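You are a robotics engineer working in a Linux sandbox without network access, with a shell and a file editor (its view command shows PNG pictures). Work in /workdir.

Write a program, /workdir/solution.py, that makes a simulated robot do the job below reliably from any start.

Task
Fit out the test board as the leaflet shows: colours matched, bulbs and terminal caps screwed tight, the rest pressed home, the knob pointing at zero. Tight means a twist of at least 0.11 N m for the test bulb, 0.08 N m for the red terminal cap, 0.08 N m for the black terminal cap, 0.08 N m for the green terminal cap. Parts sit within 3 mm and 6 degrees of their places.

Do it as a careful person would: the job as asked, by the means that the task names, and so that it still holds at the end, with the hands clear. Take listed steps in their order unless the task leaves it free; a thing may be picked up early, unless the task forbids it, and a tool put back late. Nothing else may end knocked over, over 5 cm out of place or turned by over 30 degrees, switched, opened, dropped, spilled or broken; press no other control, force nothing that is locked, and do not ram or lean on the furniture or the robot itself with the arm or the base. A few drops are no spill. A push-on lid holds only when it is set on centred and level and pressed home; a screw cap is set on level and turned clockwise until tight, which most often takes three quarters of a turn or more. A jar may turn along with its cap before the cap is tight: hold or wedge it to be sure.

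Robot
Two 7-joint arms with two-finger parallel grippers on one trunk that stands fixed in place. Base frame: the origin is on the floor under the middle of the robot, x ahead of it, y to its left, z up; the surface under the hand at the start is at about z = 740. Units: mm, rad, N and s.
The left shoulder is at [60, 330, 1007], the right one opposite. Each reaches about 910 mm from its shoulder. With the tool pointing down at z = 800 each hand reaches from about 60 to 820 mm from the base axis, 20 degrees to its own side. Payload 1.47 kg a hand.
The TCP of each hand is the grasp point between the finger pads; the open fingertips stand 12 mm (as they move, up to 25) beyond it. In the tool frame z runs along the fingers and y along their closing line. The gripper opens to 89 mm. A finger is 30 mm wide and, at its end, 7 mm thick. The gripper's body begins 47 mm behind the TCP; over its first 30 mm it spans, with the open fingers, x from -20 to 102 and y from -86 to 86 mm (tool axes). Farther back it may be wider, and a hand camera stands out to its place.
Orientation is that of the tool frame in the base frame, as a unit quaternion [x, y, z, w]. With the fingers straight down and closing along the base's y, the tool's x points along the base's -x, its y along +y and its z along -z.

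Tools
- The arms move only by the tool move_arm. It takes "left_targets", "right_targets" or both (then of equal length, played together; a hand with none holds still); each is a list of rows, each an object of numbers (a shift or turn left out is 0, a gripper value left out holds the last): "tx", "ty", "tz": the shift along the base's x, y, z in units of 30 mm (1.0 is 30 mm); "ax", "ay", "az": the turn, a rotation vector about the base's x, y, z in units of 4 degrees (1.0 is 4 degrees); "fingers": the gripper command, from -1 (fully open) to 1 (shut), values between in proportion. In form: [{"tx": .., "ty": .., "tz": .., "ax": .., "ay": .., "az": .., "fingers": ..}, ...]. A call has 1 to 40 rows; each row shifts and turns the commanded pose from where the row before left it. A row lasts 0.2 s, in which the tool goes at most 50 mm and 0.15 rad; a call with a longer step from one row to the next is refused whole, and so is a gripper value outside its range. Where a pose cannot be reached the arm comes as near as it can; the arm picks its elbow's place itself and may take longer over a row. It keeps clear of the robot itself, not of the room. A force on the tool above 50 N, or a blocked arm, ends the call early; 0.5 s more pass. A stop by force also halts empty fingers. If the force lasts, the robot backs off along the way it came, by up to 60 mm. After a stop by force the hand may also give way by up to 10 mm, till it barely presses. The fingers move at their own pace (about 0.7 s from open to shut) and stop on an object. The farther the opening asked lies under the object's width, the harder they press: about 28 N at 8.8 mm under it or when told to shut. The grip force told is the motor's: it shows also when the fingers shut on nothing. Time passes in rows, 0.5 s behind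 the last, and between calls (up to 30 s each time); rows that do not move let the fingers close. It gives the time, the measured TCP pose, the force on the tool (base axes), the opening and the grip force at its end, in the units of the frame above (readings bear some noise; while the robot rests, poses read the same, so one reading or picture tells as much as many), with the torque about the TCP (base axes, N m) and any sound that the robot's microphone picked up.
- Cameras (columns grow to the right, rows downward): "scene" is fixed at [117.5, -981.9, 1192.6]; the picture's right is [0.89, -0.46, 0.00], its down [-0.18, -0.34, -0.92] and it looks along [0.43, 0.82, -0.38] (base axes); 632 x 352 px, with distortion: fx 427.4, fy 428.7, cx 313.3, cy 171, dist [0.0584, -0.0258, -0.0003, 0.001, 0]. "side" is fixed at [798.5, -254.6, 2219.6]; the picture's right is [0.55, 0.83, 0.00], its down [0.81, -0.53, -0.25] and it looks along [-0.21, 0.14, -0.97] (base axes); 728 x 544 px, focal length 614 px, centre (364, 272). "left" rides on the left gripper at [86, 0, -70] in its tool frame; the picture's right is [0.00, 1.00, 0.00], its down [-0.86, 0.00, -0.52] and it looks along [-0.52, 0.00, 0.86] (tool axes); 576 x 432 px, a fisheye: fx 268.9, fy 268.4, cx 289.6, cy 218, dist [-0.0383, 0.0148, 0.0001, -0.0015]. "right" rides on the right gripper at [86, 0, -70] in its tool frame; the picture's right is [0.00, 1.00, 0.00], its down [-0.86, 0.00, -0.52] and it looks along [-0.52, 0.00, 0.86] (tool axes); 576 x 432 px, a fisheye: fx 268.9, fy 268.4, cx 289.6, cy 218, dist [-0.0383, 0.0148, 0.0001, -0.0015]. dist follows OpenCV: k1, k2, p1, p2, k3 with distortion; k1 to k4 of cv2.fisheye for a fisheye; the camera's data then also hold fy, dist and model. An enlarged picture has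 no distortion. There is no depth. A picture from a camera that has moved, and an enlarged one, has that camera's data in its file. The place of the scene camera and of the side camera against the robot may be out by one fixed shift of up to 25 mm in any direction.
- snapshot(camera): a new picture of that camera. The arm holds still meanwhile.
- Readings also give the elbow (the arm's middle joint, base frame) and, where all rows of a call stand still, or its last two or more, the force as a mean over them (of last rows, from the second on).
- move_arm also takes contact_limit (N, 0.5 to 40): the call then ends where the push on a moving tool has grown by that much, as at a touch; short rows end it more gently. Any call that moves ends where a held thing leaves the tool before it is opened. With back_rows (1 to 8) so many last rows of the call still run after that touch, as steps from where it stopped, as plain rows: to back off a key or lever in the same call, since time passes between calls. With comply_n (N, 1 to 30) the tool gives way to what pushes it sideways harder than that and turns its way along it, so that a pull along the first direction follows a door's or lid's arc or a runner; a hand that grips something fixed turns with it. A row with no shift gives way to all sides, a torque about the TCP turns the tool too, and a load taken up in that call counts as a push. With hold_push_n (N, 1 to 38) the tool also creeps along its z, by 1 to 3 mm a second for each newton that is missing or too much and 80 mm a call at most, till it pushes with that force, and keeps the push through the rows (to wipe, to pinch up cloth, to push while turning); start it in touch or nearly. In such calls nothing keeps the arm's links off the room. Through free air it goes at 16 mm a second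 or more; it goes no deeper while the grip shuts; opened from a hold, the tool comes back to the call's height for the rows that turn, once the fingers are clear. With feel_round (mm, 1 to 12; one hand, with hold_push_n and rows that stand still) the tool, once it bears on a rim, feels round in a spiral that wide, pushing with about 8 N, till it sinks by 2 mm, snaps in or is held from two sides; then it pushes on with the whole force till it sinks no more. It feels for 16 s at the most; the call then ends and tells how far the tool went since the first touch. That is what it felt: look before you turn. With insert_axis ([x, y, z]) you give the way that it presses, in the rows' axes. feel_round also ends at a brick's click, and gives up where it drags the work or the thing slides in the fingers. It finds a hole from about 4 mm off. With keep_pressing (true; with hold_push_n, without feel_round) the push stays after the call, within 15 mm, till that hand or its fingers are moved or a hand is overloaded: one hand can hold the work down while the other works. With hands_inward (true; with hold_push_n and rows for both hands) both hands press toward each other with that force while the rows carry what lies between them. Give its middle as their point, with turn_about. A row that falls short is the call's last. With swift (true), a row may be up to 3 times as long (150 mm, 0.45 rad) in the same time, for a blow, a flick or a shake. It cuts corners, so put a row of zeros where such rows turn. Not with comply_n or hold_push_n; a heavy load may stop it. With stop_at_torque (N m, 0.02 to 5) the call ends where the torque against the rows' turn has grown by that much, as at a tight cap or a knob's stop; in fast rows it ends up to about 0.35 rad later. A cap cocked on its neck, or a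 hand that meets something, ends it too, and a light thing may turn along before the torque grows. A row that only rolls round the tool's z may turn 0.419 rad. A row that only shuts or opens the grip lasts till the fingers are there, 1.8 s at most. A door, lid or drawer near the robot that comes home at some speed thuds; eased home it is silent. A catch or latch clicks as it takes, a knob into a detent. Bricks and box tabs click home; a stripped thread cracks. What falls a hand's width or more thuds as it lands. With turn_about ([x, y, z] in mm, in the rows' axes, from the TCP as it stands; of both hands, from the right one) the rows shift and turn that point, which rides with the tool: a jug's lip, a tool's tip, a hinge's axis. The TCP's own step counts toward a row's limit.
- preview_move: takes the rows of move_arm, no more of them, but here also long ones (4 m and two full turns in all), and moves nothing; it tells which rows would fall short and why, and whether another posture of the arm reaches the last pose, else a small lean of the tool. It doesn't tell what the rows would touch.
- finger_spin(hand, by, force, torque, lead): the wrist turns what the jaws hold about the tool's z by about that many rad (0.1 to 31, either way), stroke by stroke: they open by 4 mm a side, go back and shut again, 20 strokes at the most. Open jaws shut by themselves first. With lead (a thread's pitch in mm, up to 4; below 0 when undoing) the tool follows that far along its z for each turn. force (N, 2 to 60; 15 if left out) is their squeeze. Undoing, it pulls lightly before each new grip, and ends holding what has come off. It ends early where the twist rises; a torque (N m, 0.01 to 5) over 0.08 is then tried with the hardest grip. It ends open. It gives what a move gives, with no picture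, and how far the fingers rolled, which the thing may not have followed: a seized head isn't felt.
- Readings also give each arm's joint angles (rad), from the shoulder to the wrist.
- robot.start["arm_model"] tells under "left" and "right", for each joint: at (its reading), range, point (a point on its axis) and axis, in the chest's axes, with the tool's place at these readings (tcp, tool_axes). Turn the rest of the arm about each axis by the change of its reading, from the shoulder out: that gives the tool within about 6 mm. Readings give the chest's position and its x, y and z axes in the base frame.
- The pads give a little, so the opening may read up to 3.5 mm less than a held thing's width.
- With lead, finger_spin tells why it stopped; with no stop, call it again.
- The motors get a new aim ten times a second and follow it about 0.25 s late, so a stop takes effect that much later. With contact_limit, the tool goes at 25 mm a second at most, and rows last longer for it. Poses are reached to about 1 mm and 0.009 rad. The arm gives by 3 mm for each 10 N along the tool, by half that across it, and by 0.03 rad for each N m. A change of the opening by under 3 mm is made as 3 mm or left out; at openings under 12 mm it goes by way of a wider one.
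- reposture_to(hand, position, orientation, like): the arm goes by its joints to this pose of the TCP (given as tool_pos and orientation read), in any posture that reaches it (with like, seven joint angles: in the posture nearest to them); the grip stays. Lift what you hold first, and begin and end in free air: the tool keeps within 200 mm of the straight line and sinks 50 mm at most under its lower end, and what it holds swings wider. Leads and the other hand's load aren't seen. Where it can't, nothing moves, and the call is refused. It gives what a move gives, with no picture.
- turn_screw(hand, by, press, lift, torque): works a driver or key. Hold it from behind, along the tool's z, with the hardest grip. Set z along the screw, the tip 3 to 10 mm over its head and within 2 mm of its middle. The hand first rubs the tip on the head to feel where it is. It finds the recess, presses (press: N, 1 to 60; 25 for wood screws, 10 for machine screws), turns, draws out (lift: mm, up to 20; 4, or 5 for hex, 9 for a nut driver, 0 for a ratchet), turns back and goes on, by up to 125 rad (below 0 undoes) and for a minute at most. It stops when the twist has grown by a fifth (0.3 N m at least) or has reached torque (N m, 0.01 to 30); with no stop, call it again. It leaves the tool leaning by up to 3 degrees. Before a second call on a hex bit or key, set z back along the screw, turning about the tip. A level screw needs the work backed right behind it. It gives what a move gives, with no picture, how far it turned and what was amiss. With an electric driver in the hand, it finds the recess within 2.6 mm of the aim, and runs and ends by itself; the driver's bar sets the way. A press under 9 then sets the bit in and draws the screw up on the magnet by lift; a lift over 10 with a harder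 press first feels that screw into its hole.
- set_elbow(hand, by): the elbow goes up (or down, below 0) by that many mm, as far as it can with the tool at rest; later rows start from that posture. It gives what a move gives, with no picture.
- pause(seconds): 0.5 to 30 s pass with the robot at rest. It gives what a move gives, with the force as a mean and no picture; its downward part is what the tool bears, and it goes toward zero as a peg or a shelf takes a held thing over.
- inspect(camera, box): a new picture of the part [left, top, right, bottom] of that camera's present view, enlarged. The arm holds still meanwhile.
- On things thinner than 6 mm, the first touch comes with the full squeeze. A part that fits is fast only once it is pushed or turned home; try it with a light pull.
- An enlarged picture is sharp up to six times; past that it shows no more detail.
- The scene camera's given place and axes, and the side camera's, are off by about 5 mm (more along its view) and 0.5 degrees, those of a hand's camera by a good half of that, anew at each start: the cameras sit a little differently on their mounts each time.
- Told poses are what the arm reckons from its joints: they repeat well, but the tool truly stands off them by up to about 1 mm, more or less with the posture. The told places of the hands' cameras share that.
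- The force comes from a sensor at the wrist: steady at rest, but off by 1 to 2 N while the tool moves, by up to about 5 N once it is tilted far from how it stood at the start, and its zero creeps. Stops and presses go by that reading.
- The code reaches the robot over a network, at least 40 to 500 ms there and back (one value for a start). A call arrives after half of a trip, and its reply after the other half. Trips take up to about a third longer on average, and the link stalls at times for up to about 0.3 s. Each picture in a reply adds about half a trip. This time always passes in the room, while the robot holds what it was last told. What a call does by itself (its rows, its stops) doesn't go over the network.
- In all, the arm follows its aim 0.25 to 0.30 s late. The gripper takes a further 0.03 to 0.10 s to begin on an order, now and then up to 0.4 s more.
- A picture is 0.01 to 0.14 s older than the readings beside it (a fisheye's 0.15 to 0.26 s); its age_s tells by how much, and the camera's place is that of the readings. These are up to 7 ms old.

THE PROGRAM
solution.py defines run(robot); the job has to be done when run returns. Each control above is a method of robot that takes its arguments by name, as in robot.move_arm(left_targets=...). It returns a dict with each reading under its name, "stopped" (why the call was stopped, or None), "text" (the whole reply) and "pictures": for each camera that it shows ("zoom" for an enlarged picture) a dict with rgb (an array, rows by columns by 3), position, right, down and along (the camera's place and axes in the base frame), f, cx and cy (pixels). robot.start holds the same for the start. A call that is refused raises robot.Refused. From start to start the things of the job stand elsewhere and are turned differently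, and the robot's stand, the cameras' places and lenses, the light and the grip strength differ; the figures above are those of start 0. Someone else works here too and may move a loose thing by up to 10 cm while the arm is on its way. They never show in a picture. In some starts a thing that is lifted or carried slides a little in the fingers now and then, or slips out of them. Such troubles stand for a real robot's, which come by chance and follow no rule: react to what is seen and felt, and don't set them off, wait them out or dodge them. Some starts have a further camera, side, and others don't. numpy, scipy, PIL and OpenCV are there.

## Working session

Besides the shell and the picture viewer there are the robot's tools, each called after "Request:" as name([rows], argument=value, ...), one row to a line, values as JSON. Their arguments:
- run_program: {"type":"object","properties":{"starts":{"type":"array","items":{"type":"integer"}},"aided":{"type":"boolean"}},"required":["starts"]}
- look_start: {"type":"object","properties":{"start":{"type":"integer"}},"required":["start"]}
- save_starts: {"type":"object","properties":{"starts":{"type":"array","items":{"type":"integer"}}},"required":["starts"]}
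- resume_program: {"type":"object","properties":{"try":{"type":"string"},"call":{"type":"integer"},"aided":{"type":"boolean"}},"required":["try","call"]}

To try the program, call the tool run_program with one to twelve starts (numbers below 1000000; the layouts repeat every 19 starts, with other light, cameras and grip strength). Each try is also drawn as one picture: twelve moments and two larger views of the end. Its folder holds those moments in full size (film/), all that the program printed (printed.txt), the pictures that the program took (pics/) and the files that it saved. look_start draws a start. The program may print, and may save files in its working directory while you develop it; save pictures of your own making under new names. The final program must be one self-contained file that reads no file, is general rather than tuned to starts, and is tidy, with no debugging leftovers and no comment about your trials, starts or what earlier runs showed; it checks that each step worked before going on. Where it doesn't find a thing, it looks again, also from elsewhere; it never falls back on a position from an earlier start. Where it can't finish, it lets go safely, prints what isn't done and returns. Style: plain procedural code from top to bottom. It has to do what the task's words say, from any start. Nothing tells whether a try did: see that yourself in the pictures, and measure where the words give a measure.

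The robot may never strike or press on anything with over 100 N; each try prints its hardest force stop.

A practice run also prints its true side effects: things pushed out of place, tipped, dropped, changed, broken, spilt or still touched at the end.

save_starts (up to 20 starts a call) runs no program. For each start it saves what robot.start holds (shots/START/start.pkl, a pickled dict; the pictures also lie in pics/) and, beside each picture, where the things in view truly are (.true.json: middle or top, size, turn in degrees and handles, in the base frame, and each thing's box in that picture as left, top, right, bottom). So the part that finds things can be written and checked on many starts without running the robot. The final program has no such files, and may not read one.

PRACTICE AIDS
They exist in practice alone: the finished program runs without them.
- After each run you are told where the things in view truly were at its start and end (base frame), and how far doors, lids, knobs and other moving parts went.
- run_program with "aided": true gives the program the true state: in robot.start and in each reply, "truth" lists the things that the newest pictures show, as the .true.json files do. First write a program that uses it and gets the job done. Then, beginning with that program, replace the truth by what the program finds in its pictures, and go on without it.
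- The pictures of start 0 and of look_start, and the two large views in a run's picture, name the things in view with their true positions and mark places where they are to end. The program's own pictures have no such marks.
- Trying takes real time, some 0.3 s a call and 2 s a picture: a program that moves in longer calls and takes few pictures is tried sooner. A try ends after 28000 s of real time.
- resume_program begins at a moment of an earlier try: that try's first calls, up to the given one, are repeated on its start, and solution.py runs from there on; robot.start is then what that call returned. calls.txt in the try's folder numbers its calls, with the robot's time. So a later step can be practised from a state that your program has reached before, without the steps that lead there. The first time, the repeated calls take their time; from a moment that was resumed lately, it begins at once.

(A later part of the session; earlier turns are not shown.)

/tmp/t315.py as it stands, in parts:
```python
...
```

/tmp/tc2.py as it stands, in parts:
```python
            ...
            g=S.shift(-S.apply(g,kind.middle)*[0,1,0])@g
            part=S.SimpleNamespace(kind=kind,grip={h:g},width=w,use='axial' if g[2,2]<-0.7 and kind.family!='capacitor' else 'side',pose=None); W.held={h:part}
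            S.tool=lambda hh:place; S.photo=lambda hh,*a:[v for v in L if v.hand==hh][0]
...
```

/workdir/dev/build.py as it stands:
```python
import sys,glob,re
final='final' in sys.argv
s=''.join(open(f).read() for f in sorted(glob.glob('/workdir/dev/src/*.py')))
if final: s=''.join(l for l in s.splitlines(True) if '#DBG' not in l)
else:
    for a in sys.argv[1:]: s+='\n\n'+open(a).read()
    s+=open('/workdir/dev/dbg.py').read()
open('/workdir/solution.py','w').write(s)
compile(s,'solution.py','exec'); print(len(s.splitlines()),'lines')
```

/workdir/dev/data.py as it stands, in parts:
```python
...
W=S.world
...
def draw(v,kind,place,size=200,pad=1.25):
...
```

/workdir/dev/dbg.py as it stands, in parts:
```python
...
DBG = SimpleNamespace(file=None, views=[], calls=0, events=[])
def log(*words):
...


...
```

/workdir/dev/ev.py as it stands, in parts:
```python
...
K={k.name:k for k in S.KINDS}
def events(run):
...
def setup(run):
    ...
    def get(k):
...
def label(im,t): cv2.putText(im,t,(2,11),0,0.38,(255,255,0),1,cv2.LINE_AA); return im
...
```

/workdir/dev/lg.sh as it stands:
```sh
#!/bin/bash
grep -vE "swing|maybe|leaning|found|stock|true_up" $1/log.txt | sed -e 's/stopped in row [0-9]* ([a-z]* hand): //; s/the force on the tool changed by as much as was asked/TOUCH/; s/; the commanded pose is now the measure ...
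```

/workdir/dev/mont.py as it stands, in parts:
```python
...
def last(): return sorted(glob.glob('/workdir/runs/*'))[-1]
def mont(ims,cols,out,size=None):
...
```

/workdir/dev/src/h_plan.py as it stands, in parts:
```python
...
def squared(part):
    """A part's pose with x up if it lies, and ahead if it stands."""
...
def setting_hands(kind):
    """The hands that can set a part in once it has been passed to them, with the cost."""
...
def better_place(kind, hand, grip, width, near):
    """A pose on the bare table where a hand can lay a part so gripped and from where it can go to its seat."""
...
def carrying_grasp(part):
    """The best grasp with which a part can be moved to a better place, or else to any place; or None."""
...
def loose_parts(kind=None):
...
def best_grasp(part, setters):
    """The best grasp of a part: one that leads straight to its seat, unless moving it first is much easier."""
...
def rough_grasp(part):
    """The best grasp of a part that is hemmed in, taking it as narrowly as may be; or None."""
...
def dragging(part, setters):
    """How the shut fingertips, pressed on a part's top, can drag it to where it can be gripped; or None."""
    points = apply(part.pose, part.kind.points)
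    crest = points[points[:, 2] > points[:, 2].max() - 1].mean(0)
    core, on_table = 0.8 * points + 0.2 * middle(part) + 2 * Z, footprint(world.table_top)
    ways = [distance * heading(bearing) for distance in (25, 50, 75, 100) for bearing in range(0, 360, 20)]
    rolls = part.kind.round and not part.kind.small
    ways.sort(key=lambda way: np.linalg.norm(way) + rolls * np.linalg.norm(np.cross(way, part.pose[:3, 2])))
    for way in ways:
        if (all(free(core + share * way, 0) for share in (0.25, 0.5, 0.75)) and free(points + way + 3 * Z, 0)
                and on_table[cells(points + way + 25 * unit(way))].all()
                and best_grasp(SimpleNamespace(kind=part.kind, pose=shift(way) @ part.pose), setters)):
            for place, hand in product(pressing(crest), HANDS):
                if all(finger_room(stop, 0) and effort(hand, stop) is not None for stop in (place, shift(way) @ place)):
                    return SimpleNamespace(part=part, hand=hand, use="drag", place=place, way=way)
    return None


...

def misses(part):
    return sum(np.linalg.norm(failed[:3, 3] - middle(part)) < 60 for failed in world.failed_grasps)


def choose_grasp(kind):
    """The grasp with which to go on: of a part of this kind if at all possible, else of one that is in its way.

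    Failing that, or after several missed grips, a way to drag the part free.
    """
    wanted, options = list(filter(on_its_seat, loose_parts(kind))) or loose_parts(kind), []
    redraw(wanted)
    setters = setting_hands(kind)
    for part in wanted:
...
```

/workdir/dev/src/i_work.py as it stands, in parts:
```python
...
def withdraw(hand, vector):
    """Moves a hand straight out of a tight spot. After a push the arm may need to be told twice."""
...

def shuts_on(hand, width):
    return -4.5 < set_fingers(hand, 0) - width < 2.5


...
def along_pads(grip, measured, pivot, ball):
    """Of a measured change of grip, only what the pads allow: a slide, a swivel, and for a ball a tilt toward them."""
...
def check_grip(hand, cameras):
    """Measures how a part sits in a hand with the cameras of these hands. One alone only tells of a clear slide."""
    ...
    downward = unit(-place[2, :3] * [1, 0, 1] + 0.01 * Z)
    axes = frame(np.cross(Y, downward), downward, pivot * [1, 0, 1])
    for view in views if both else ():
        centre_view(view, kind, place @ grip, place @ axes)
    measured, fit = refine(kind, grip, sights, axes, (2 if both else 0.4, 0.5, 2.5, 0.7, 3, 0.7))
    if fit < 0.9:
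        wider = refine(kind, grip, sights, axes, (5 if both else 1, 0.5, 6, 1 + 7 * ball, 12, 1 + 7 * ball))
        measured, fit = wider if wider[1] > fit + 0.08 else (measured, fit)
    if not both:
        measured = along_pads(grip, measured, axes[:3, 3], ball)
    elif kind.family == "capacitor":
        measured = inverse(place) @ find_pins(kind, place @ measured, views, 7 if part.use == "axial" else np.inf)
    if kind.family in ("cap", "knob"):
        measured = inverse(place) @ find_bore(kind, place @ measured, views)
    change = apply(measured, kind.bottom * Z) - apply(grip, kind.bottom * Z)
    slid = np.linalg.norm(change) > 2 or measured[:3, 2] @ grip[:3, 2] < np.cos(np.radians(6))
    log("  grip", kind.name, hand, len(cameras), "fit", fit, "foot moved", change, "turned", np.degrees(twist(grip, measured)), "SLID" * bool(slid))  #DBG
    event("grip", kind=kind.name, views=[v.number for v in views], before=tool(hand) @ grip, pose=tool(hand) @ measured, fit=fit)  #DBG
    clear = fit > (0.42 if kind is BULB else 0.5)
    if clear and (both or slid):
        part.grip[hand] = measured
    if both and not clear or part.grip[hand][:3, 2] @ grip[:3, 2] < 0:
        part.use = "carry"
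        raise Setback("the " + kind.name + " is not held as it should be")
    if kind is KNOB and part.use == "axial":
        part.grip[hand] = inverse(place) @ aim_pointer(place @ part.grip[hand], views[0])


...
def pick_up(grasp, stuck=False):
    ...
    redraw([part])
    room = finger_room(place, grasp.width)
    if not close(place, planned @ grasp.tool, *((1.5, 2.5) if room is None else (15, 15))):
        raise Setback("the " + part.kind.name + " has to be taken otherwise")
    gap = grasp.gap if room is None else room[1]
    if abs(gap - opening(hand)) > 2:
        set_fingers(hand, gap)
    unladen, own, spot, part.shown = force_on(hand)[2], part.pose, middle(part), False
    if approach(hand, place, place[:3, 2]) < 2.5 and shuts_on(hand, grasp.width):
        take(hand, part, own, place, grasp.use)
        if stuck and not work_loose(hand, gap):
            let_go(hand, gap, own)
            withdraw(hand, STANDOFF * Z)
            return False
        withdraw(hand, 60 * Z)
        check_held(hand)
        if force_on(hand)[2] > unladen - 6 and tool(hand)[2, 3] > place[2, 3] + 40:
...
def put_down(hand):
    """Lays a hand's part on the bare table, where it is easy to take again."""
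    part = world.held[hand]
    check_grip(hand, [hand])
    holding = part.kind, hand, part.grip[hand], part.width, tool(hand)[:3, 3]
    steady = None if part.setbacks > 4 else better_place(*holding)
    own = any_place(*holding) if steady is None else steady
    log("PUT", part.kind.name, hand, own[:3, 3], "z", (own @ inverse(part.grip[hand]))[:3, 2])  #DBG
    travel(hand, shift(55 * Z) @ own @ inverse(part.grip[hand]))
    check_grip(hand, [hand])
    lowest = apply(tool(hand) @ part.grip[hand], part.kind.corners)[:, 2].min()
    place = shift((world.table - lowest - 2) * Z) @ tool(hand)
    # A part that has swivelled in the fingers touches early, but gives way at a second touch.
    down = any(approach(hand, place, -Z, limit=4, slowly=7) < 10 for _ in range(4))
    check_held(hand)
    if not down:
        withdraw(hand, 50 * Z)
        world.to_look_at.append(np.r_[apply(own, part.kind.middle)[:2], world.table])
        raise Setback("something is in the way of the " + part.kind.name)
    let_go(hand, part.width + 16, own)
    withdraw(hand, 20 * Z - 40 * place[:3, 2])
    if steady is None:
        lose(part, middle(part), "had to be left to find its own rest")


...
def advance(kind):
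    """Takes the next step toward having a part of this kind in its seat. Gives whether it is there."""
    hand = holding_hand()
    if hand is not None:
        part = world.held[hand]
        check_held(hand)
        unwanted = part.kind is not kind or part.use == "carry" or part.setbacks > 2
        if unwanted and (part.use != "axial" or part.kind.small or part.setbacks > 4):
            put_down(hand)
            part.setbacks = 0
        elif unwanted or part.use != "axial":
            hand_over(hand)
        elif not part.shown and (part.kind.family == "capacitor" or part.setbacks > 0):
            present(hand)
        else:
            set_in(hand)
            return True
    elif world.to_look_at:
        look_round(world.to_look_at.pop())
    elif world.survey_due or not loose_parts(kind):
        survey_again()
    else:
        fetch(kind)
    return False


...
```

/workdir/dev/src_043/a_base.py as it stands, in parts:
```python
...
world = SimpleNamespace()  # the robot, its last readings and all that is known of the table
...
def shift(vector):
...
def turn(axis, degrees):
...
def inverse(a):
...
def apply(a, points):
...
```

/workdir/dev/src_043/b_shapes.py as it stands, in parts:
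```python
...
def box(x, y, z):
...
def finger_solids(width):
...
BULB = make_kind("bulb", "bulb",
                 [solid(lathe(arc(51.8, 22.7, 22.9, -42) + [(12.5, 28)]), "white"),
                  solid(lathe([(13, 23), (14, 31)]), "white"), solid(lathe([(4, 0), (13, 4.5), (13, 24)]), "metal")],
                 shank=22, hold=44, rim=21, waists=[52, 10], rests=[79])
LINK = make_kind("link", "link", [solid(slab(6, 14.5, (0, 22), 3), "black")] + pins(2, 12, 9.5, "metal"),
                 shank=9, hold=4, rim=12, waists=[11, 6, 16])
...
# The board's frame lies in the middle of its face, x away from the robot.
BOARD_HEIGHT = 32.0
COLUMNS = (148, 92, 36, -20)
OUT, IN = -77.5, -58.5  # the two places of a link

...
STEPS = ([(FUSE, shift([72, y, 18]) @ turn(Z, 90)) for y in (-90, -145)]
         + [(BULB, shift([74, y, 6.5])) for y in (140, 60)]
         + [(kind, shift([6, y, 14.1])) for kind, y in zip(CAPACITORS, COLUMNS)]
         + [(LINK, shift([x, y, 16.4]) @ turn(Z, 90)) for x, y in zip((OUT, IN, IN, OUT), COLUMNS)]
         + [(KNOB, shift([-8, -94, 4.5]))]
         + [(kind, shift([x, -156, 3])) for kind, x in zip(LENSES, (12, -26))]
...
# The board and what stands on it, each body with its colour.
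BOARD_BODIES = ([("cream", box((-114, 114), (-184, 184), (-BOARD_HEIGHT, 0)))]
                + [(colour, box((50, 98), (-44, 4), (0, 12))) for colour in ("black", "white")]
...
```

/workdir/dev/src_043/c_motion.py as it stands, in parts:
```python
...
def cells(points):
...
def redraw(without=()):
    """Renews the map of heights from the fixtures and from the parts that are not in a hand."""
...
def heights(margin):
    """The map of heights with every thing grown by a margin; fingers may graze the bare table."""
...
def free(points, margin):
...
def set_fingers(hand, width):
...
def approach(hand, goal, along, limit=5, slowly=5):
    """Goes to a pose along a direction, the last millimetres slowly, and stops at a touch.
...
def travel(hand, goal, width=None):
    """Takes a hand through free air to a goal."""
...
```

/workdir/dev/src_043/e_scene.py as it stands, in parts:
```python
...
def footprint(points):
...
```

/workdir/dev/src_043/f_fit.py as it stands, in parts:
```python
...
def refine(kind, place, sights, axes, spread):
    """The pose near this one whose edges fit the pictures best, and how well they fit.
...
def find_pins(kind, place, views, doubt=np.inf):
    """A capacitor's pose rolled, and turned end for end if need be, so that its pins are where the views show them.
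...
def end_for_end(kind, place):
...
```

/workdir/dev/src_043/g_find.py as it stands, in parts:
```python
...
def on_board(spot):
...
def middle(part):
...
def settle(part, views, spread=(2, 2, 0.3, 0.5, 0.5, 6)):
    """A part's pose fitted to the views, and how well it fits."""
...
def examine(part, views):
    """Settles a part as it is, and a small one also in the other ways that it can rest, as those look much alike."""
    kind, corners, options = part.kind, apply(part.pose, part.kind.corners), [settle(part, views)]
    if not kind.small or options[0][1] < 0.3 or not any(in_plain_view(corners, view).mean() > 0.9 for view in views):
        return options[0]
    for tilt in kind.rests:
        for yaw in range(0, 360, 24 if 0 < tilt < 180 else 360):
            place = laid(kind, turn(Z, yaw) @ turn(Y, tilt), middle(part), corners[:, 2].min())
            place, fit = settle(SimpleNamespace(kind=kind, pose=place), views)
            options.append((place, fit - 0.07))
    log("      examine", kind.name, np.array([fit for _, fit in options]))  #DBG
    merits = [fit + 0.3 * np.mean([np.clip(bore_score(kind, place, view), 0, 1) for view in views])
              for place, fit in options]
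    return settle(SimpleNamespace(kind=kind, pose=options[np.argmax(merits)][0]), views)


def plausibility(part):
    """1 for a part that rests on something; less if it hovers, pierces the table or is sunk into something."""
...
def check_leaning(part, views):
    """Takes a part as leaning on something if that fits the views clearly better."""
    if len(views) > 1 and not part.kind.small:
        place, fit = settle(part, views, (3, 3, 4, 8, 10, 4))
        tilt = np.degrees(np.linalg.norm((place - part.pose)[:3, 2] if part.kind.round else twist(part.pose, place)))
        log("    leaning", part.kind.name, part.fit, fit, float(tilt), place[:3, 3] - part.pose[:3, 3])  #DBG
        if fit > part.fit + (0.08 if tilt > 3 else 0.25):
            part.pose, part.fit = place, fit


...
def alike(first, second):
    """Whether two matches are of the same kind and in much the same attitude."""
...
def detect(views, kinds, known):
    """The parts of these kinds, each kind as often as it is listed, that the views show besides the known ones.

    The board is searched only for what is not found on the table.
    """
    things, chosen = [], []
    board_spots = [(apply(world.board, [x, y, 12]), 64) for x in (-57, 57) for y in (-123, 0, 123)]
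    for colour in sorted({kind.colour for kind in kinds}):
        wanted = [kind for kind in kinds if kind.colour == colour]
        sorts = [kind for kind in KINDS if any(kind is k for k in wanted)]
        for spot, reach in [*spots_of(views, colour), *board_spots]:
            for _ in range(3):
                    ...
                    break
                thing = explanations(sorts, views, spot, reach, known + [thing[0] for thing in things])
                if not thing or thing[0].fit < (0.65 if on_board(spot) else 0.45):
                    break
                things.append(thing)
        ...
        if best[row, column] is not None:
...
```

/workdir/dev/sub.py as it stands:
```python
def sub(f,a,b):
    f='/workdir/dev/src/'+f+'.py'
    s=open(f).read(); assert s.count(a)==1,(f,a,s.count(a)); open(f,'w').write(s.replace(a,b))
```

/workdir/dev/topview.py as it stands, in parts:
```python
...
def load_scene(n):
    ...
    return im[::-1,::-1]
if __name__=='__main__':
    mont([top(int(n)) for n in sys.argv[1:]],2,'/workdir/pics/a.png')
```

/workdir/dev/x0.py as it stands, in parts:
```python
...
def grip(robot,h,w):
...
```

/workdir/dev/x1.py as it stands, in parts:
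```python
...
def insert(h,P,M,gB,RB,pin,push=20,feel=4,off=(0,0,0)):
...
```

View /workdir/pics/a.png

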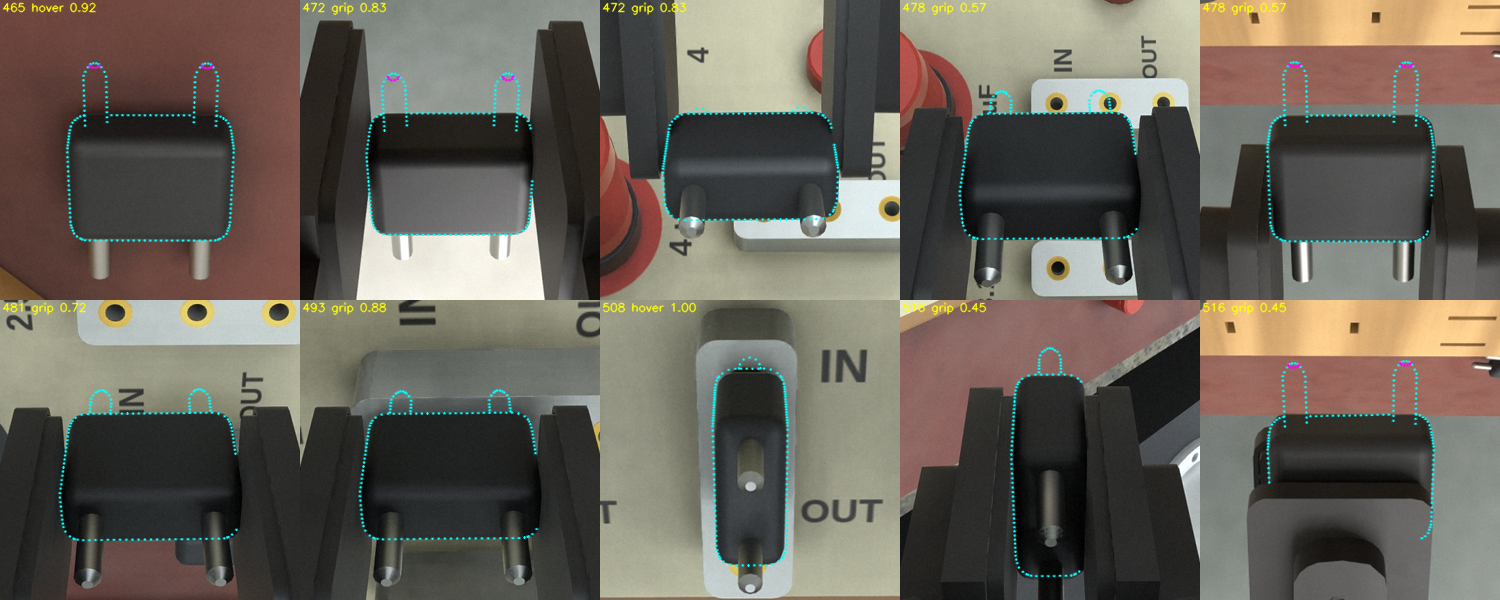

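```bash
cd /workdir/dev && python3 - <<'E'
from sub import sub
# detection
sub('g_find','''    """Settles a part as it is, and a small one also in the other ways that it can rest, as those look much alike."""
    kind, corners, options = part.kind, apply(part.pose, part.kind.corners), [settle(part, views)]
''','''    """Settles a part as it is, and also in those other ways to rest that look much alike."""
    kind, corners, options = part.kind, apply(part.pose, part.kind.corners), [settle(part, views)]
    if kind is LINK:
        reverse = settle(SimpleNamespace(kind=kind, pose=end_for_end(kind, part.pose)), views)
        return reverse if reverse[1] > options[0][1] + 0.15 else options[0]
''')
sub('g_find','''        if fit > part.fit + (0.08 if tilt > 3 else 0.25):
''','''        sound = plausibility(SimpleNamespace(kind=part.kind, pose=place)) > 0.7 * plausibility(part)
        if sound and fit > part.fit + (0.08 if tilt > 3 else 0.25):
''')
# drag
sub('h_plan','''    crest = points[points[:, 2] > points[:, 2].max() - 1].mean(0)
    core, on_table = 0.8 * points + 0.2 * middle(part) + 2 * Z, footprint(world.table_top)
''','''    crest, on_table = points[points[:, 2] > points[:, 2].max() - 2].mean(0) + 0.5 * Z, footprint(world.table_top)
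''')
sub('h_plan','''    for way in ways:
        if (all(free(core''','''    for size, way in product((0.8, 0.6), ways):  # the part turns aside where its corners meet something
        core = size * points + (1 - size) * middle(part) + 2 * Z
        if (all(free(core''')
# grip
sub('i_work','''    if not both:
        measured = along_pads(''','''    for swivel in (-30, 30, -60, 60, -90, 90) if fit < 0.55 else ():
        far = refine(kind, axes @ turn(Y, swivel) @ inverse(axes) @ grip, sights, axes, (3, 0.5, 3, 1, 12, 1))
        measured, fit = far if far[1] > max(fit, 0.7) else (measured, fit)
    if not both:
        measured = along_pads(''')
sub('i_work','''        measured = inverse(place) @ find_pins(kind, place @ measured, views, 7 if part.use == "axial" else np.inf)
''','''        doubt = 7 if part.use == "axial" and part.shown else np.inf
        measured = inverse(place) @ find_pins(kind, place @ measured, views, doubt)
''')
sub('i_work','''    if both and not clear or part.grip[hand][:3, 2] @ grip[:3, 2] < 0:
        part.use = "carry"
''','''    if both and not clear or part.grip[hand][:3, 2] @ grip[:3, 2] < np.cos(np.radians(35)):
        part.use = "carry" if clear else "rough"
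''')
sub('i_work','''def shuts_on(hand, width):
    return -4.5 < set_fingers(hand, 0) - width < 2.5
''','''def shuts_on(hand, width, askew=False):
    """Shuts the fingers. Gives whether they hold something of this width, or less if it was askew between them."""
    return (8 if askew else width - 4.5) < set_fingers(hand, 0) < width + 2.5
''')
sub('i_work','and shuts_on(hand, grasp.width):','and shuts_on(hand, grasp.width, grasp.use == "rough"):')
sub('i_work','''    steady = None if part.setbacks > 4 else better_place(*holding)
''','''    steady = None if part.setbacks > 4 or part.use == "rough" else better_place(*holding)
''')
sub('i_work','''    down = any(approach(hand, place, -Z, limit=4, slowly=7) < 10 for _ in range(4))
''','''    early = 10 + part.kind.radius * (part.use == "rough" or part.setbacks > 4)
    down = any(approach(hand, place, -Z, limit=4, slowly=7) < short for short in (10, 10, 10, early))
''')
sub('i_work','''part.use == "carry" or part.setbacks > 2''','''part.use in ("carry", "rough") or part.setbacks > 2''')
E
cd /workdir; python3 dev/build.py; sed -i "s/use='axial' if g\[2,2\]<-0.7 and kind.family!='capacitor' else 'side'/shown=True,use='axial' if g[2,2]<-0.7 else 'side'/" /tmp/tc.py /tmp/tc2.py
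cat > /tmp/td.py <<'E'
import sys; sys.path.insert(0,'/workdir/dev')
from ev import *
import io
S.DBG.file=io.StringIO(); S.check_held=lambda h:None; last={}; ims=[]
S.event=lambda n,**k:last.update(k)
for run in sorted(sum((glob.glob(f'runs/{r}_*') for r in sys.argv[2:]),[])):
    try: get=setup(run); E=events(run)
    except Exception as e: continue
    for e in E:
        if e['name']=='grip' and e['fit']<0.56:
            L=[get(k) for k in e['views']]; h=L[0].hand; place,w=L[0].hands[h]; kind=K[e['kind']]; g=S.inverse(place)@e['before']
            if w<8: continue
            g=S.shift(-S.apply(g,kind.middle)*[0,1,0])@g
            part=S.SimpleNamespace(kind=kind,grip={h:g},width=w,shown=True,use='axial' if g[2,2]<-0.7 else 'side',pose=None); W.held={h:part}
            S.tool=lambda hh:place; S.photo=lambda hh,*a:[v for v in L if v.hand==hh][0]
            try: S.check_grip(h,[v.hand for v in L])
            except S.Setback as x: pass
            a=np.degrees(np.arccos(min(1,last['pose'][:3,2]@e['pose'][:3,2])))
            print(run[5:],e['call'],e['kind'],len(L),'%.2f %.2f'%(e['fit'],last['fit']),round(a),part.use,flush=True)
            if a>12 or last['fit']<0.45: ims+=[label(draw(L[-1],kind,last['pose'],180,1.5),f"{run[-3:]} {e['call']} n{len(L)} {last['fit']:.2f} a{a:.0f}")]
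mont(ims,8,sys.argv[1])
E
export OMP_NUM_THREADS=1; (python3 /tmp/td.py pics/a.png 043 040 039 036 > /tmp/a.txt 2>&1 & python3 /tmp/td.py pics/b.png 022 023 024 025 031 034 > /tmp/b.txt 2>&1; wait); cat /tmp/a.txt /tmp/b.txt | awk '$(NF-1)>12 || $(NF-2)<0.45'; cat /tmp/a.txt /tmp/b.txt | wc -l
```

```text
2440 lines
043_start317 350 blue capacitor 1 0.11 0.11 0 side
043_start318 370 bulb 2 0.27 0.25 1 rough
043_start318 371 bulb 1 0.30 0.30 0 side
043_start318 374 bulb 1 0.26 0.26 0 side
043_start318 380 bulb 1 0.24 0.24 0 side
043_start318 382 bulb 1 0.34 0.75 91 carry
043_start318 388 bulb 1 0.28 0.28 0 side
043_start318 390 bulb 1 0.48 0.81 119 carry
043_start318 398 bulb 1 0.40 0.40 0 side
043_start318 404 bulb 1 0.36 0.36 0 side
043_start318 406 bulb 1 0.39 0.39 0 side
043_start318 412 bulb 1 0.32 0.32 1 side
043_start318 414 bulb 1 0.26 0.25 0 side
043_start318 420 bulb 1 0.25 0.24 0 side
043_start318 422 bulb 1 0.19 0.19 0 side
043_start318 430 bulb 1 0.23 0.23 0 side
043_start318 1048 red terminal cap 1 0.51 0.73 19 axial
043_start322 439 black capacitor 1 0.35 0.59 14 axial
025_start71 244 black capacitor 2 0.33 0.44 7 rough
031_start90 130 black capacitor 2 0.23 0.24 0 rough
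031_start90 131 black capacitor 1 0.38 0.39 0 axial
031_start90 134 black capacitor 1 0.35 0.35 0 axial
67
```

View /workdir/pics/a.png

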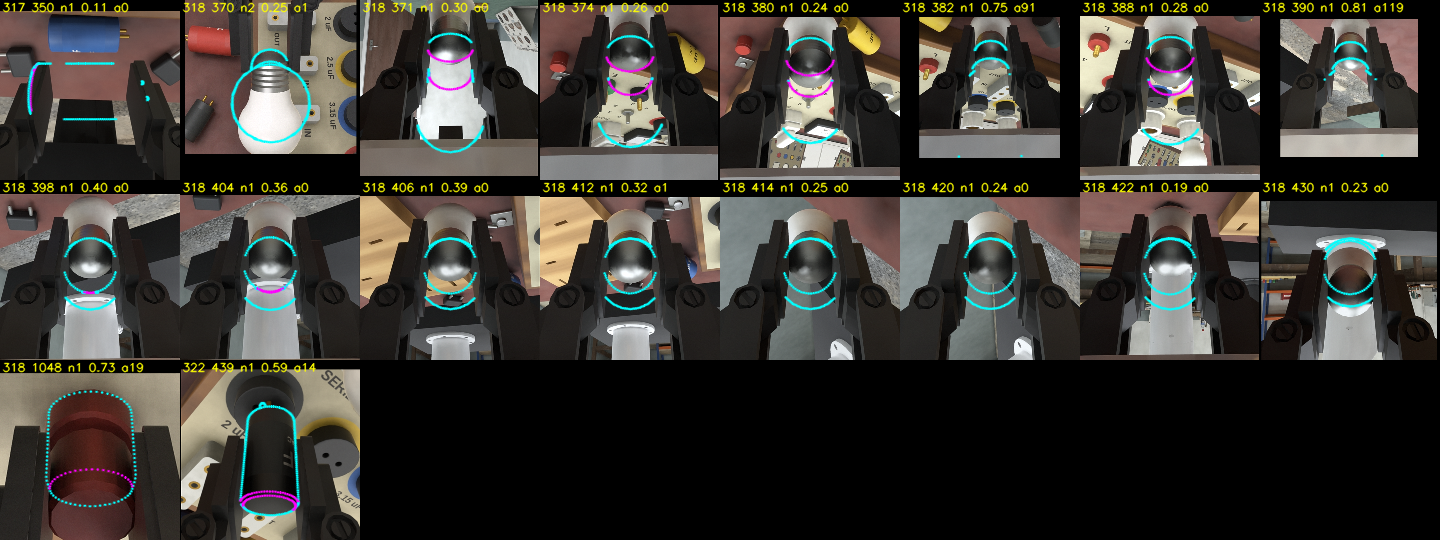

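View /workdir/pics/b.png

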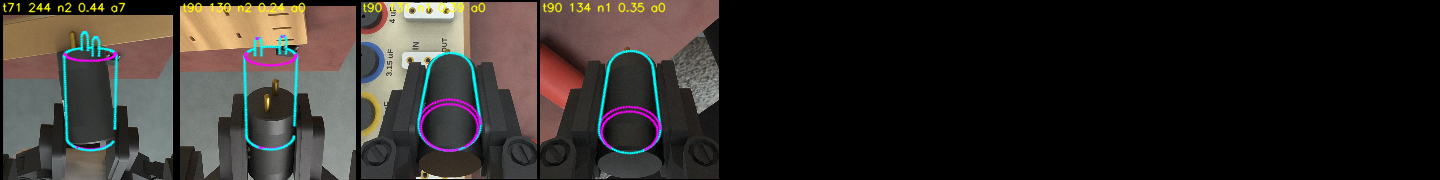

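```bash
cd /workdir/dev && python3 - <<'E'
from sub import sub
sub('i_work','''    for swivel in (-30, 30, -60, 60, -90, 90) if fit < 0.55 else ():
        far = refine(kind, axes @ turn(Y, swivel) @ inverse(axes) @ grip, sights, axes, (3, 0.5, 3, 1, 12, 1))
        measured, fit = far if far[1] > max(fit, 0.7) else (measured, fit)
''','')
sub('i_work','''    clear = fit > (0.42 if kind is BULB else 0.5)''','''    clear = fit > (0.42 if kind is BULB else 0.5) and part.use != "rough"''')
sub('i_work','''    travel(hand, shift(55 * Z) @ own @ inverse(part.grip[hand]))
''','''    doubt = 2 * part.kind.radius * (part.use == "rough")
    travel(hand, shift((55 + doubt / 2) * Z) @ own @ inverse(part.grip[hand]))
''')
sub('i_work','''    early = 10 + part.kind.radius * (part.use == "rough" or part.setbacks > 4)
''','')
sub('i_work','(10, 10, 10, early))','(10, 10, 10, 10 + doubt))')
sub('i_work','''        withdraw(hand, 50 * Z)
        world.to_look_at.append(np.r_[apply(own''','''        withdraw(hand, 50 * Z)
        part.use = "rough"
        world.to_look_at.append(np.r_[apply(own''')
E
cd /workdir; python3 dev/build.py; for n in 314 317 321; do echo == $n; bash dev/lg.sh runs/043_start$n | grep -vE "pins|bore|examine" | grep -B7 -A4 -iE "force on the tool|above 50|force was|too (high|great)" | cut -c1-190; done; for n in 314 316 317 319 321; do echo == $n;  bash dev/lg.sh runs/043_start$n | grep -vE "pins|bore|examine" | grep -B4 "could not be picked" | cut -c1-170; done
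```

```text
2438 lines
== 314
[424 924] left {cl4} [431.3 -76.7 870.2] F [-0.3, 0.3, 0.7] w 0.00 TOUCH
[424 924] touch at 3.66 []
[425 926] sink 4.00 [-0.5 0.3 7.66] F [ 0.4 -1. 4.7] []
[426 927] sink 4.00 [0. 0.3 7.66] F [-0.4 0.4 10.4] []
[427 928] sink 4.00 [0. 0.1 7.66] F [-0.4 0.6 15.4] []
[428 929] sink 4.00 [0.1 0.2 7.56] F [-0.1 1.4 20.7] []
[429 931] sink 4.00 [0. 0.4 7.36] F [-0.7 1.5 25.9] []
[430 932] left {} [429.8 -75.8 866.1] F [-0.1, 0.1, 0.2] w 0.00 heard: snap | the force on the tool passed its limit at 50 N (the readings are from after the stop)
[433 935] seated red capacitor 1.00 [-0.62 -0.03 1.23] [-0.17 -0.06 0.15]
[433 935] PICK link right side [262.54 33.69 745.69] cost 8.85 z [-0. -0. -1.] w 29.00 47.00
[438 946] hover link fit 1.35 1.44 moved [-0.1 -0.59 0.02] [ 0.05 -0.06 -0.12]
[439 951] right {cl5} [270.8 40.1 765.9] F [0.9, -0.4, 0.2] w 47.10 
== 317
[461 937] right {cl4} [ 581.5 -124.4 870.3] F [0.1, -0.3, 1.2] w 0.00 TOUCH
[461 937] touch at 3.57 []
[462 939] sink 4.00 [-0.7 -0.1 7.47] F [ 0.3 -0.1 5.1] []
[463 940] sink 4.00 [-0.2 -0.3 7.37] F [-0.2 0.1 10.2] []
[464 941] sink 4.00 [-0.1 -0.3 7.57] F [-0.7 -0.9 15.1] []
[465 942] sink 4.00 [ 0.5 -0.4 7.57] F [-0.7 -0.3 20.2] []
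[466 944] sink 4.00 [-0.6 -0.5 7.17] F [-0.9 -1.3 26.2] []
[467 944] right {pushnp.float64(34.2)} [ 579.7 -125.5 866.7] F [-0.2, -1.0, 1.9] w 0.00 heard: snap | the force on the tool passed its limit at 50 N (the readings are from after the stop)
[470 948] seated red capacitor 0.97 [ 0.02 -0.06 1.33] [ 0.59 -0.31 0.04]
[470 948] PICK link left side [400.17 -71.27 745.94] cost 8.79 z [-0. -0. -1.] w 29.00 47.00
[474 956] hover link fit 1.31 1.53 moved [ 0.44 0.37 -0.14] [-0.45 -0.18 0.52]
[475 961] left {cl5} [409.4 -76.5 766.9] F [0.0, 0.2, -0.5] w 47.20 
== 321
[392 961] left {cl4} [531.5 30.9 866. ] F [-0.2, 1.0, 0.2] w 0.00 TOUCH
[392 961] touch at 3.41 []
[393 962] sink 4.00 [-0.4 0.2 7.41] F [ 0.1 -0.6 4.4] []
[394 964] sink 4.00 [0.2 0.2 7.41] F [-0.3 0.4 9.9] []
[395 965] sink 4.00 [0.3 0.2 7.31] F [-0.5 1. 15.4] []
[396 967] sink 4.00 [-0.5 0.5 7.21] F [-0.8 0.3 21. ] []
[397 968] sink 4.00 [-0.6 0.7 7.21] F [-1.2 1.2 26.3] []
[398 970] left {pushnp.float64(34.3)} [530.9 31.6 862.1] F [-0.3, 1.1, -0.1] w 0.00 heard: snap | the force on the tool passed its limit at 50 N (the readings are from after the stop)
[401 973] seated blue capacitor 0.99 [-0.25 -0.39 1.04] [-0.63 -0.11 0.02]
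[401 973] PICK red capacitor left side [481.1 504.97 756.09] cost 7.67 z [-0. 0. -1.] w 32.00 50.00
[404 979] hover red capacitor fit 1.20 1.43 moved [0.25 0.35 0.42] [ 0.3 -2.25 0.08]
[405 984] left {cl5} [478.3 513.3 771.6] F [-0.3, 1.2, -0.6] w 50.00 
== 314
[320 734] seated yellow capacitor 1.15 [0.55 0.54 2.55] [-0.29 0.21 -0.1 ]
[320 734] PICK blue capacitor left side [596.07 259.01 754.65] cost 7.66 z [ 0. 0. -1.] w 30.00 48.00
[322 738] hover blue capacitor fit 1.25 1.45 moved [-0.13 -0.08 0.27] [-0.77 -2.08 0.25]
[323 743] left {cl5} [596.3 269.2 771.8] F [-0.4, 0.4, 0.5] w 46.50 
[326 747] SETBACK the blue capacitor could not be picked up 
== 316
[611 1162] left {cl4} [406.1 176. 768.8] F [0.2, 0.3, 0.0] w 28.70 TOUCH
[613 1165] PICK link right side [406. 178. 745.41] cost 9.59 z [ 0. 0. -1.] w 29.00 47.00
[617 1174] hover link fit 1.41 1.54 moved [-0.55 1.81 -0.1 ] [-0.36 0.02 0.73]
[618 1180] right {cl5} [405.3 169.8 765.9] F [-0.4, -0.1, -0.9] w 48.80 
[621 1185] SETBACK the link could not be picked up 
== 317
[511 1014] seated link 1.45 [ 0.13 -0.18 0.37] [0.06 0.24 0.11]
[511 1014] PICK link right side [399.64 76.28 746.27] cost 8.90 z [-0. 0. -1.] w 29.00 47.00
[514 1018] hover link fit 1.15 1.53 moved [-2. -2.09 -0.26] [ 0.16 -0.02 5.23]
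[515 1023] right {cl5} [396.7 84.5 766.4] F [0.1, -0.8, 1.0] w 46.80 
[518 1028] SETBACK the link could not be picked up 
== 319
[664 1425] seated knob 1.27 [ 0.22 -0.24 -0.55] [0.26 0.5 0.49]
[664 1425] PICK orange lens right axial [ 476.85 -393.67 748.1 ] cost 0.11 z [-0. -0. -1.] w 16.98 34.98
[667 1430] hover orange lens fit 1.73 1.81 moved [ 0.15 0.61 -0.06] [-0.06 0.2 -0.2 ]
[668 1436] right {cl5} [ 477.7 -392. 768.1] F [-0.2, -0.3, -0.1] w 35.20 
[671 1441] SETBACK the orange lens could not be picked up 
== 321
[620 1394] left {cl4} [380.3 182.9 767.8] F [-0.5, 2.0, -0.4] w 28.80 TOUCH
[622 1398] PICK link right side [364. 192. 745.73] cost 9.04 z [ 0. -0. -1.] w 29.00 47.00
[626 1406] hover link fit 1.13 1.58 moved [ 1.91 -1.06 -0.02] [0.05 0.04 0.3 ]
[627 1413] right {cl5} [355.6 196.8 766.8] F [-0.5, -0.5, -0.7] w 48.80 
[630 1418] SETBACK the link could not be picked up 
```

```bash
cd /workdir; cat dev/dbg.py | sed -n 1,32p; for a in 314:323 316:618 317:515 319:668 321:627 317:347; do n=${a%:*}; c=${a#*:}; echo == $n; awk -v c=$c '$1>=c && $1<=c+3' runs/043_start$n/calls.txt | cut -c1-260;  bash dev/lg.sh runs/043_start$n | awk -F'[][ ]' -v c=$c '$2>=c && $2<=c+14' | grep -vE "pins|bore|examine"| cut -c1-150; done
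```

```text
import pickle, traceback, time, os
np.set_printoptions(precision=2, suppress=True, linewidth=200)
DBG = SimpleNamespace(file=None, views=[], calls=0, events=[])


def log(*words):
    if DBG.file is None:
        DBG.file = open("log.txt" if os.path.basename(os.getcwd()) != "workdir" else "/tmp/log.txt", "w", buffering=1)
    t = getattr(world, "readings", {}).get("time", 0)
    print(f"[{DBG.calls} {t:.0f}]", *[f"{w:.2f}" if isinstance(w, float) else w for w in words], file=DBG.file)


def record(name, arguments, reply):
    DBG.calls += 1
    extra = " | ".join(l for l in reply["text"].split("\n") if not l.startswith(("left_", "right_", "chest", "time", "left joints", "right joints", "stops so far")))
    if name != "inspect" and (extra.strip() or name not in ("move_arm", "reposture_to") or len(arguments) > 1 and name == "move_arm"):
        hand = arguments.get("hand") or ("left" if "left_targets" in arguments else "right")
        log("   >", name, hand, {k: v for k, v in arguments.items() if "targets" not in k and k not in ("hand", "like", "position", "orientation", "insert_axis")}, tool(hand)[:3, 3], "F", reply.get(hand + "_ft_force"),
            "w", opening(hand), extra.replace("; the commanded pose now lies on the row's line, as far along as the tool got", "")[:260])


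def record_view(view):
    view.call = DBG.calls
    view.number = len(DBG.views)
    DBG.views.append(SimpleNamespace(**{k: v for k, v in vars(view).items() if k != "rgb"}))


plain_photo = photo


== 314
323 742.6 s move_arm
324 743.9 s move_arm
325 745.2 s move_arm
326 747.3 s move_arm
[323 743] left {cl5} [596.3 269.2 771.8] F [-0.4, 0.4, 0.5] w 46.50 
[326 747] SETBACK the blue capacitor could not be picked up 
[334 760] PICK blue capacitor left side [596.96 184.83 754.51] cost 7.73 z [-0. -0. -1.] w 30.00 48.00
[337 767] hover blue capacitor fit 1.21 1.40 moved [-0.5 -0.2 0.22] [-0.73 -2.06 0.05]
== 316
618 1179.8 s move_arm
619 1181.4 s move_arm
620 1182.6 s move_arm
621 1184.6 s move_arm
[618 1180] right {cl5} [405.3 169.8 765.9] F [-0.4, -0.1, -0.9] w 48.80 
[621 1185] SETBACK the link could not be picked up 
[628 1194] PICK link left side [401.39 114.61 745.48] cost 8.96 z [-0. -0. -1.] w 29.00 47.00
[632 1200] hover link fit 1.34 1.58 moved [ 0.68 -0.49 -0.08] [-0.2 -0.04 0.2 ]
== 317
515 1023.1 s move_arm
516 1024.4 s move_arm
517 1025.6 s move_arm
518 1027.6 s move_arm
[515 1023] right {cl5} [396.7 84.5 766.4] F [0.1, -0.8, 1.0] w 46.80 
[518 1028] SETBACK the link could not be picked up 
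[525 1034] PICK link right side [414.95 6.89 745.85] cost 8.94 z [-0. 0. -1.] w 29.00 47.00
[528 1039] hover link fit 1.35 1.54 moved [ 0.55 -0.92 -0.04] [ 0.21 0.07 -0.68]
[529 1044] right {cl5} [413.4 16.9 766. ] F [-0.4, -0.3, 0.7] w 47.20 
== 319
668 1435.5 s move_arm
669 1437.0 s move_arm
670 1438.4 s move_arm
671 1440.6 s move_arm
[668 1436] right {cl5} [ 477.7 -392. 768.1] F [-0.2, -0.3, -0.1] w 35.20 
[671 1441] SETBACK the orange lens could not be picked up 
[678 1449] PICK orange lens right axial [ 440.49 -434.12 748.32] cost 0.65 z [-0. -0. -1.] w 16.87 34.87
[681 1459] hover orange lens fit 1.72 1.84 moved [-0.11 0.66 -0.06] [0.06 0.12 0.29]
[682 1465] right {cl5} [ 440.3 -434.3 768.5] F [-0.5, 0.1, -0.4] w 34.80 
== 321
627 1412.6 s move_arm
628 1414.0 s move_arm
629 1415.5 s move_arm
630 1417.7 s move_arm
[627 1413] right {cl5} [355.6 196.8 766.8] F [-0.5, -0.5, -0.7] w 48.80 
[630 1418] SETBACK the link could not be picked up 
[637 1427] PICK link right side [358.51 91.92 745.77] cost 9.14 z [-0. -0. -1.] w 29.00 47.00
[640 1432] hover link fit 1.28 1.56 moved [ 0.45 0.05 -0.14] [ 0.12 0.2 -0.57]
[641 1438] right {cl5} [349.9 96.3 766.3] F [-0.4, -0.6, -0.3] w 46.40 
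== 317
347 758.4 s move_arm
348 760.0 s move_arm
349 761.7 s move_arm
350 761.8 s inspect
[347 758] right {cl5} [433.9 8.5 766.8] F [0.4, -0.8, 0.4] w 73.20 
[349 762] right {} [433.4 8.1 826.5] F [0.2, -1.1, 0.2] w 28.00 the held thing left the tool
[350 762] grip blue capacitor right 1 fit 0.11 foot moved [0.22 0. 1.76] turned [0. 0.99 0. ] 
[350 762] PUT blue capacitor right [ 416.75 -162.62 754.87] z [ 0. 0. -1.]
[352 765] SETBACK the blue capacitor slipped out of the fingers 
[359 772] PICK blue capacitor right carry [437.02 9.07 754.79] cost 27.59 z [-0. 0. -1.] w 61.00 79.00
```

```bash
cd /workdir; python3 - <<'E'
import re,glob,numpy as np,collections
for f in sorted(glob.glob('runs/0[234]*/log.txt')):
    if int(f[5:8])<24: continue
    T=open(f).read(); m=re.findall(r'true_up \d+ \d+ [\d.]+ \[([^\]]*)\]',T)
    if not m: continue
    B=np.array(m[-1].split(),float); G=collections.defaultdict(list)
    for c,t,name,p,sc,sh,iv,fit,pl in re.findall(r'\[(\d+) \d+\] +maybe (T?) ([a-z ]+) \[([^\]]*)\] axis \[[^\]]*\] score (\S+) (\S+) (\S+) fit (\S+) pl (\S+)',T):
        p=np.array(p.split(),float)-B; raw=float(fit)+0.15*bool(t)
        if abs(p[0])<120 and abs(p[1])<190 and p[2]>0 and raw>0.55: G[name,int(p[0]//30*30),int(p[1]//30*30)].append((raw,t,sh,pl,c))
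    for k,v in G.items(): print(f[5:-8],k,len(v),['%.2f%s sh%s pl%s @%s'%x for x in sorted(v)[::-1][:3]])
E
```

```text
025_start71 ('link', -90, 0) 1 ['0.58 sh0.99 pl1.00 @1006']
031_start90 ('link', -60, 30) 2 ['0.76T sh0.56 pl0.80 @84', '0.57T sh0.54 pl0.70 @84']
033_start5 ('orange lens', -120, 180) 1 ['0.57T sh0.61 pl0.80 @195']
034_start109 ('link', -60, 60) 1 ['0.63T sh0.58 pl1.00 @208']
034_start109 ('link', -90, 60) 1 ['0.81T sh0.57 pl0.80 @208']
034_start109 ('link', -60, 90) 1 ['0.67T sh0.53 pl0.48 @208']
034_start109 ('link', -90, 90) 1 ['0.58T sh0.49 pl0.50 @208']
035_start147 ('link', -60, 60) 2 ['0.74T sh0.76 pl0.80 @91', '0.71T sh0.73 pl1.00 @91']
035_start147 ('link', -90, 60) 3 ['0.90T sh0.73 pl0.80 @91', '0.72T sh0.78 pl0.95 @91', '0.62T sh0.75 pl1.00 @91']
043_start315 ('link', -30, 0) 11 ['1.00T sh0.73 pl1.00 @629', '0.99T sh0.70 pl1.00 @629', '0.79T sh0.81 pl1.00 @596']
```

```bash
cd /workdir/dev && python3 - <<'E'
from sub import sub
sub('g_find','thing[0].fit < (0.65 if on_board(spot) else 0.45)','thing[0].fit < (0.52 if on_board(spot) else 0.45)')
s=open('src/h_plan.py').read(); i=s.index('def choose_grasp(kind):')
s=s[:i]+'''def grasp_among(wanted):
    """The grasp with which to go on: of one of these parts if that goes well, else of one that is in its way.

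    Failing that, a rough grasp; failing that too, or after several missed grips, a way to drag the part free.
    """
    redraw(wanted)
    setters, options = setting_hands(wanted[0].kind), []
    for part in wanted:
        redraw([part])
        options.append(best_grasp(part, setters) if misses(part) < 3 else None)
    if any(options):
        return min(filter(None, options), key=lambda grasp: grasp.cost)
    for part, neighbour in product(wanted, loose_parts()):
        if neighbour is not part and np.linalg.norm(middle(part) - middle(neighbour)) < 90:
            redraw([part, neighbour])
            if best_grasp(part, setters):
                redraw([neighbour])
                grasp = carrying_grasp(neighbour)
                if grasp is not None:
                    return grasp
    for part in wanted:
        redraw([part])
        grasp = rough_grasp(part) if misses(part) < 3 else None
        if grasp is None:
            world.failed_grasps.clear()
            grasp = dragging(part, setters)
        if grasp is not None:
            return grasp
    return None


def choose_grasp(kind):
    """The grasp that leads on to a part of this kind, or None. One that is loose on the board comes first."""
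    parts = loose_parts(kind)
    groups = list(filter(on_its_seat, parts)), [part for part in parts if over_board(middle(part))], parts
    return next(filter(None, map(grasp_among, filter(None, groups))), None)
'''
open('src/h_plan.py','w').write(s)
sub('h_plan','''def misses(part):''','''def over_board(spot):
    return bool((np.abs(apply(inverse(world.board), spot)[:2]) < BOARD_HALF).all())


def misses(part):''')
sub('b_shapes','''BOARD_HEIGHT = 32.0
''','''BOARD_HEIGHT = 32.0
BOARD_HALF = (114, 184)  # of its depth and of its width
''')
sub('b_shapes','box((-114, 114), (-184, 184), (-BOARD_HEIGHT, 0))','box(*np.outer(BOARD_HALF, (-1, 1)), (-BOARD_HEIGHT, 0))')
E
cd /workdir; grep -n "114\|184" dev/src/*.py; python3 dev/build.py; cat dev/dry.py; export OMP_NUM_THREADS=1; python3 /tmp/t315.py | grep -v "\[\]"
```

```text
dev/src/b_shapes.py:146:BOARD_HALF = (114, 184)  # of its depth and of its width
2446 lines
"""dry run of the whole job on saved scenes with a kinematic robot and perfect perception"""
import sys; sys.path.insert(0,'/workdir/dev')
from topview import *
from fake import Fake
import time
class F(Fake):
    verbose=False
    def move_arm(s,**k):
        r=super().move_arm(**k); r['text']=''
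        if 'feel_round' in k:
            h=[h for h in S.HANDS if h+'_targets' in k][0]; s.put(h,S.shift(-(W.held[h].kind.entry+2)*S.Z)@s.pose(h)); r['text']='heard: snap'
        elif 'hold_push_n' in k: r['text']=''
        return r
    def finger_spin(s,hand,**k): s.r=dict(s.r,text='rose to the torque'); s.n+=1; return s.r
def shuts_on(h,w): W.robot.r[h+'_width']=w; W.readings=W.robot.r; return True
S.shuts_on=shuts_on
S.refine=lambda kind,place,*a:(place,1.0)
S.aim_pointer=S.find_bore=lambda *a:a[-2]; S.examine=lambda p,v:(p.pose,1.0)
S.press_home=S.screw_tight=lambda *a:(True,0); S.turn_to_zero=lambda *a:True; S.find_pins=lambda k,p,*a:p; S.map_fixtures=lambda v:None
_drag=S.drag
def drag(g):
    g.part.pose=S.shift(g.way)@g.part.pose; _drag(g)
S.drag=drag
def sink(h,goal,*a): S.nudge(h,goal+2.5*S.Z-S.tool(h)[:3,3]); W.sounds=["snap"]
S.sink=sink
S.event=lambda *a,**k:None
for n in map(int,sys.argv[1:]):
    S.DBG.file=open(f'/tmp/dry{n}.txt','w',buffering=1)
    robot=F(n); S.begin(robot); load_scene(n); t=time.time(); truth_parts=list(W.parts)
    def stock(v):
        for p in truth_parts:
            if not any(p is q for q in W.parts) and p.pose is not None: W.parts.append(p)
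        S.redraw()
    S.take_stock=stock
    for p in W.parts: p.fit=1.0
    bad=[]; S.persist(S.make_safe)
    while W.steps:
        if not S.persist(S.advance,W.steps[0][0]): bad.append(W.steps[0][0].name)
        W.steps.pop(0)
    for h in S.HANDS: S.rest(h)
    print(n,'calls',robot.n,'time',round(robot.r['time']),'cpu',round(time.time()-t),bad,flush=True)
true_up True
{'left': np.float64(0.20073067018536167), 'right': np.float64(0.18011408313056032)}
lrough20/t0/w20/g34
{'left': np.float64(0.18118568990118133), 'right': np.float64(0.1910671928006112)}
lrough18/t0/w22/g36
```

```bash
cd /workdir; sed -i 's/def shuts_on(h,w):/def shuts_on(h,w,a=0):/' dev/dry.py; cat > /tmp/rg.py <<'E'
import sys; sys.path.insert(0,'/workdir/dev')
from topview import *
X,Y,Z=S.X,S.Y,S.Z
def pic(g,title):
    T=S.squared(g.part)@g.tool; c=S.middle(g.part); k=4; ims=[]
    for A,B in ((-Y,-X),(T[:3,1],T[:3,2]),(T[:3,0],T[:3,2])):
        im=np.full((300,300,3),255,np.uint8); px=lambda P:np.c_[(P-c)@A,(P-c)@B]*k+150
        if B[0]==-1 and A[1]==-1:
            gy,gx=np.mgrid[:300,:300]; P=c+((gx-150)[...,None]*A+(gy-150)[...,None]*B)/k; S.redraw([g.part]); H=W.heights[0][S.cells(P)]-c[2]; im[H>0]=(200,200,200)
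        for s in g.part.kind.solids: cv2.fillConvexPoly(im,cv2.convexHull(px(S.apply(g.part.pose,s.points)).astype(np.int32)),(60,60,60))
        for s in S.finger_solids(round(g.gap)): cv2.polylines(im,[cv2.convexHull(px(S.apply(T,s.points)).astype(np.int32))],True,(255,0,0))
        cv2.putText(im,title+f' w{g.width:.0f} g{g.gap:.0f} {T[:3,2].round(2)}',(3,12),0,0.4,(0,0,255)); ims.append(im)
    return ims
if __name__=='__main__':
  ims=[]
  for n in (9,12,17,18):
    load_scene(n); W.parts=[p for p in W.parts if p.kind is S.LINK]; W.steps=S.STEPS[8:]
    for p in W.parts:
        S.redraw([p]); st=S.setting_hands(S.LINK)
        if S.best_grasp(p,st) is None:
            g=S.rough_grasp(p); print(n,S.middle(p),g is not None)
            if g: ims+=pic(g,str(n))
  mont(ims,6,'pics/a.png')
E
OMP_NUM_THREADS=1 python3 /tmp/rg.py
```

```text
9 [766.78 116.54 746.02] True
12 [609.73 254.09 745.97] True
17 [510.22 221.47 746.28] True
17 [422.17 198.31 746.14] True
18 [876.11 300.45 745.92] True
```

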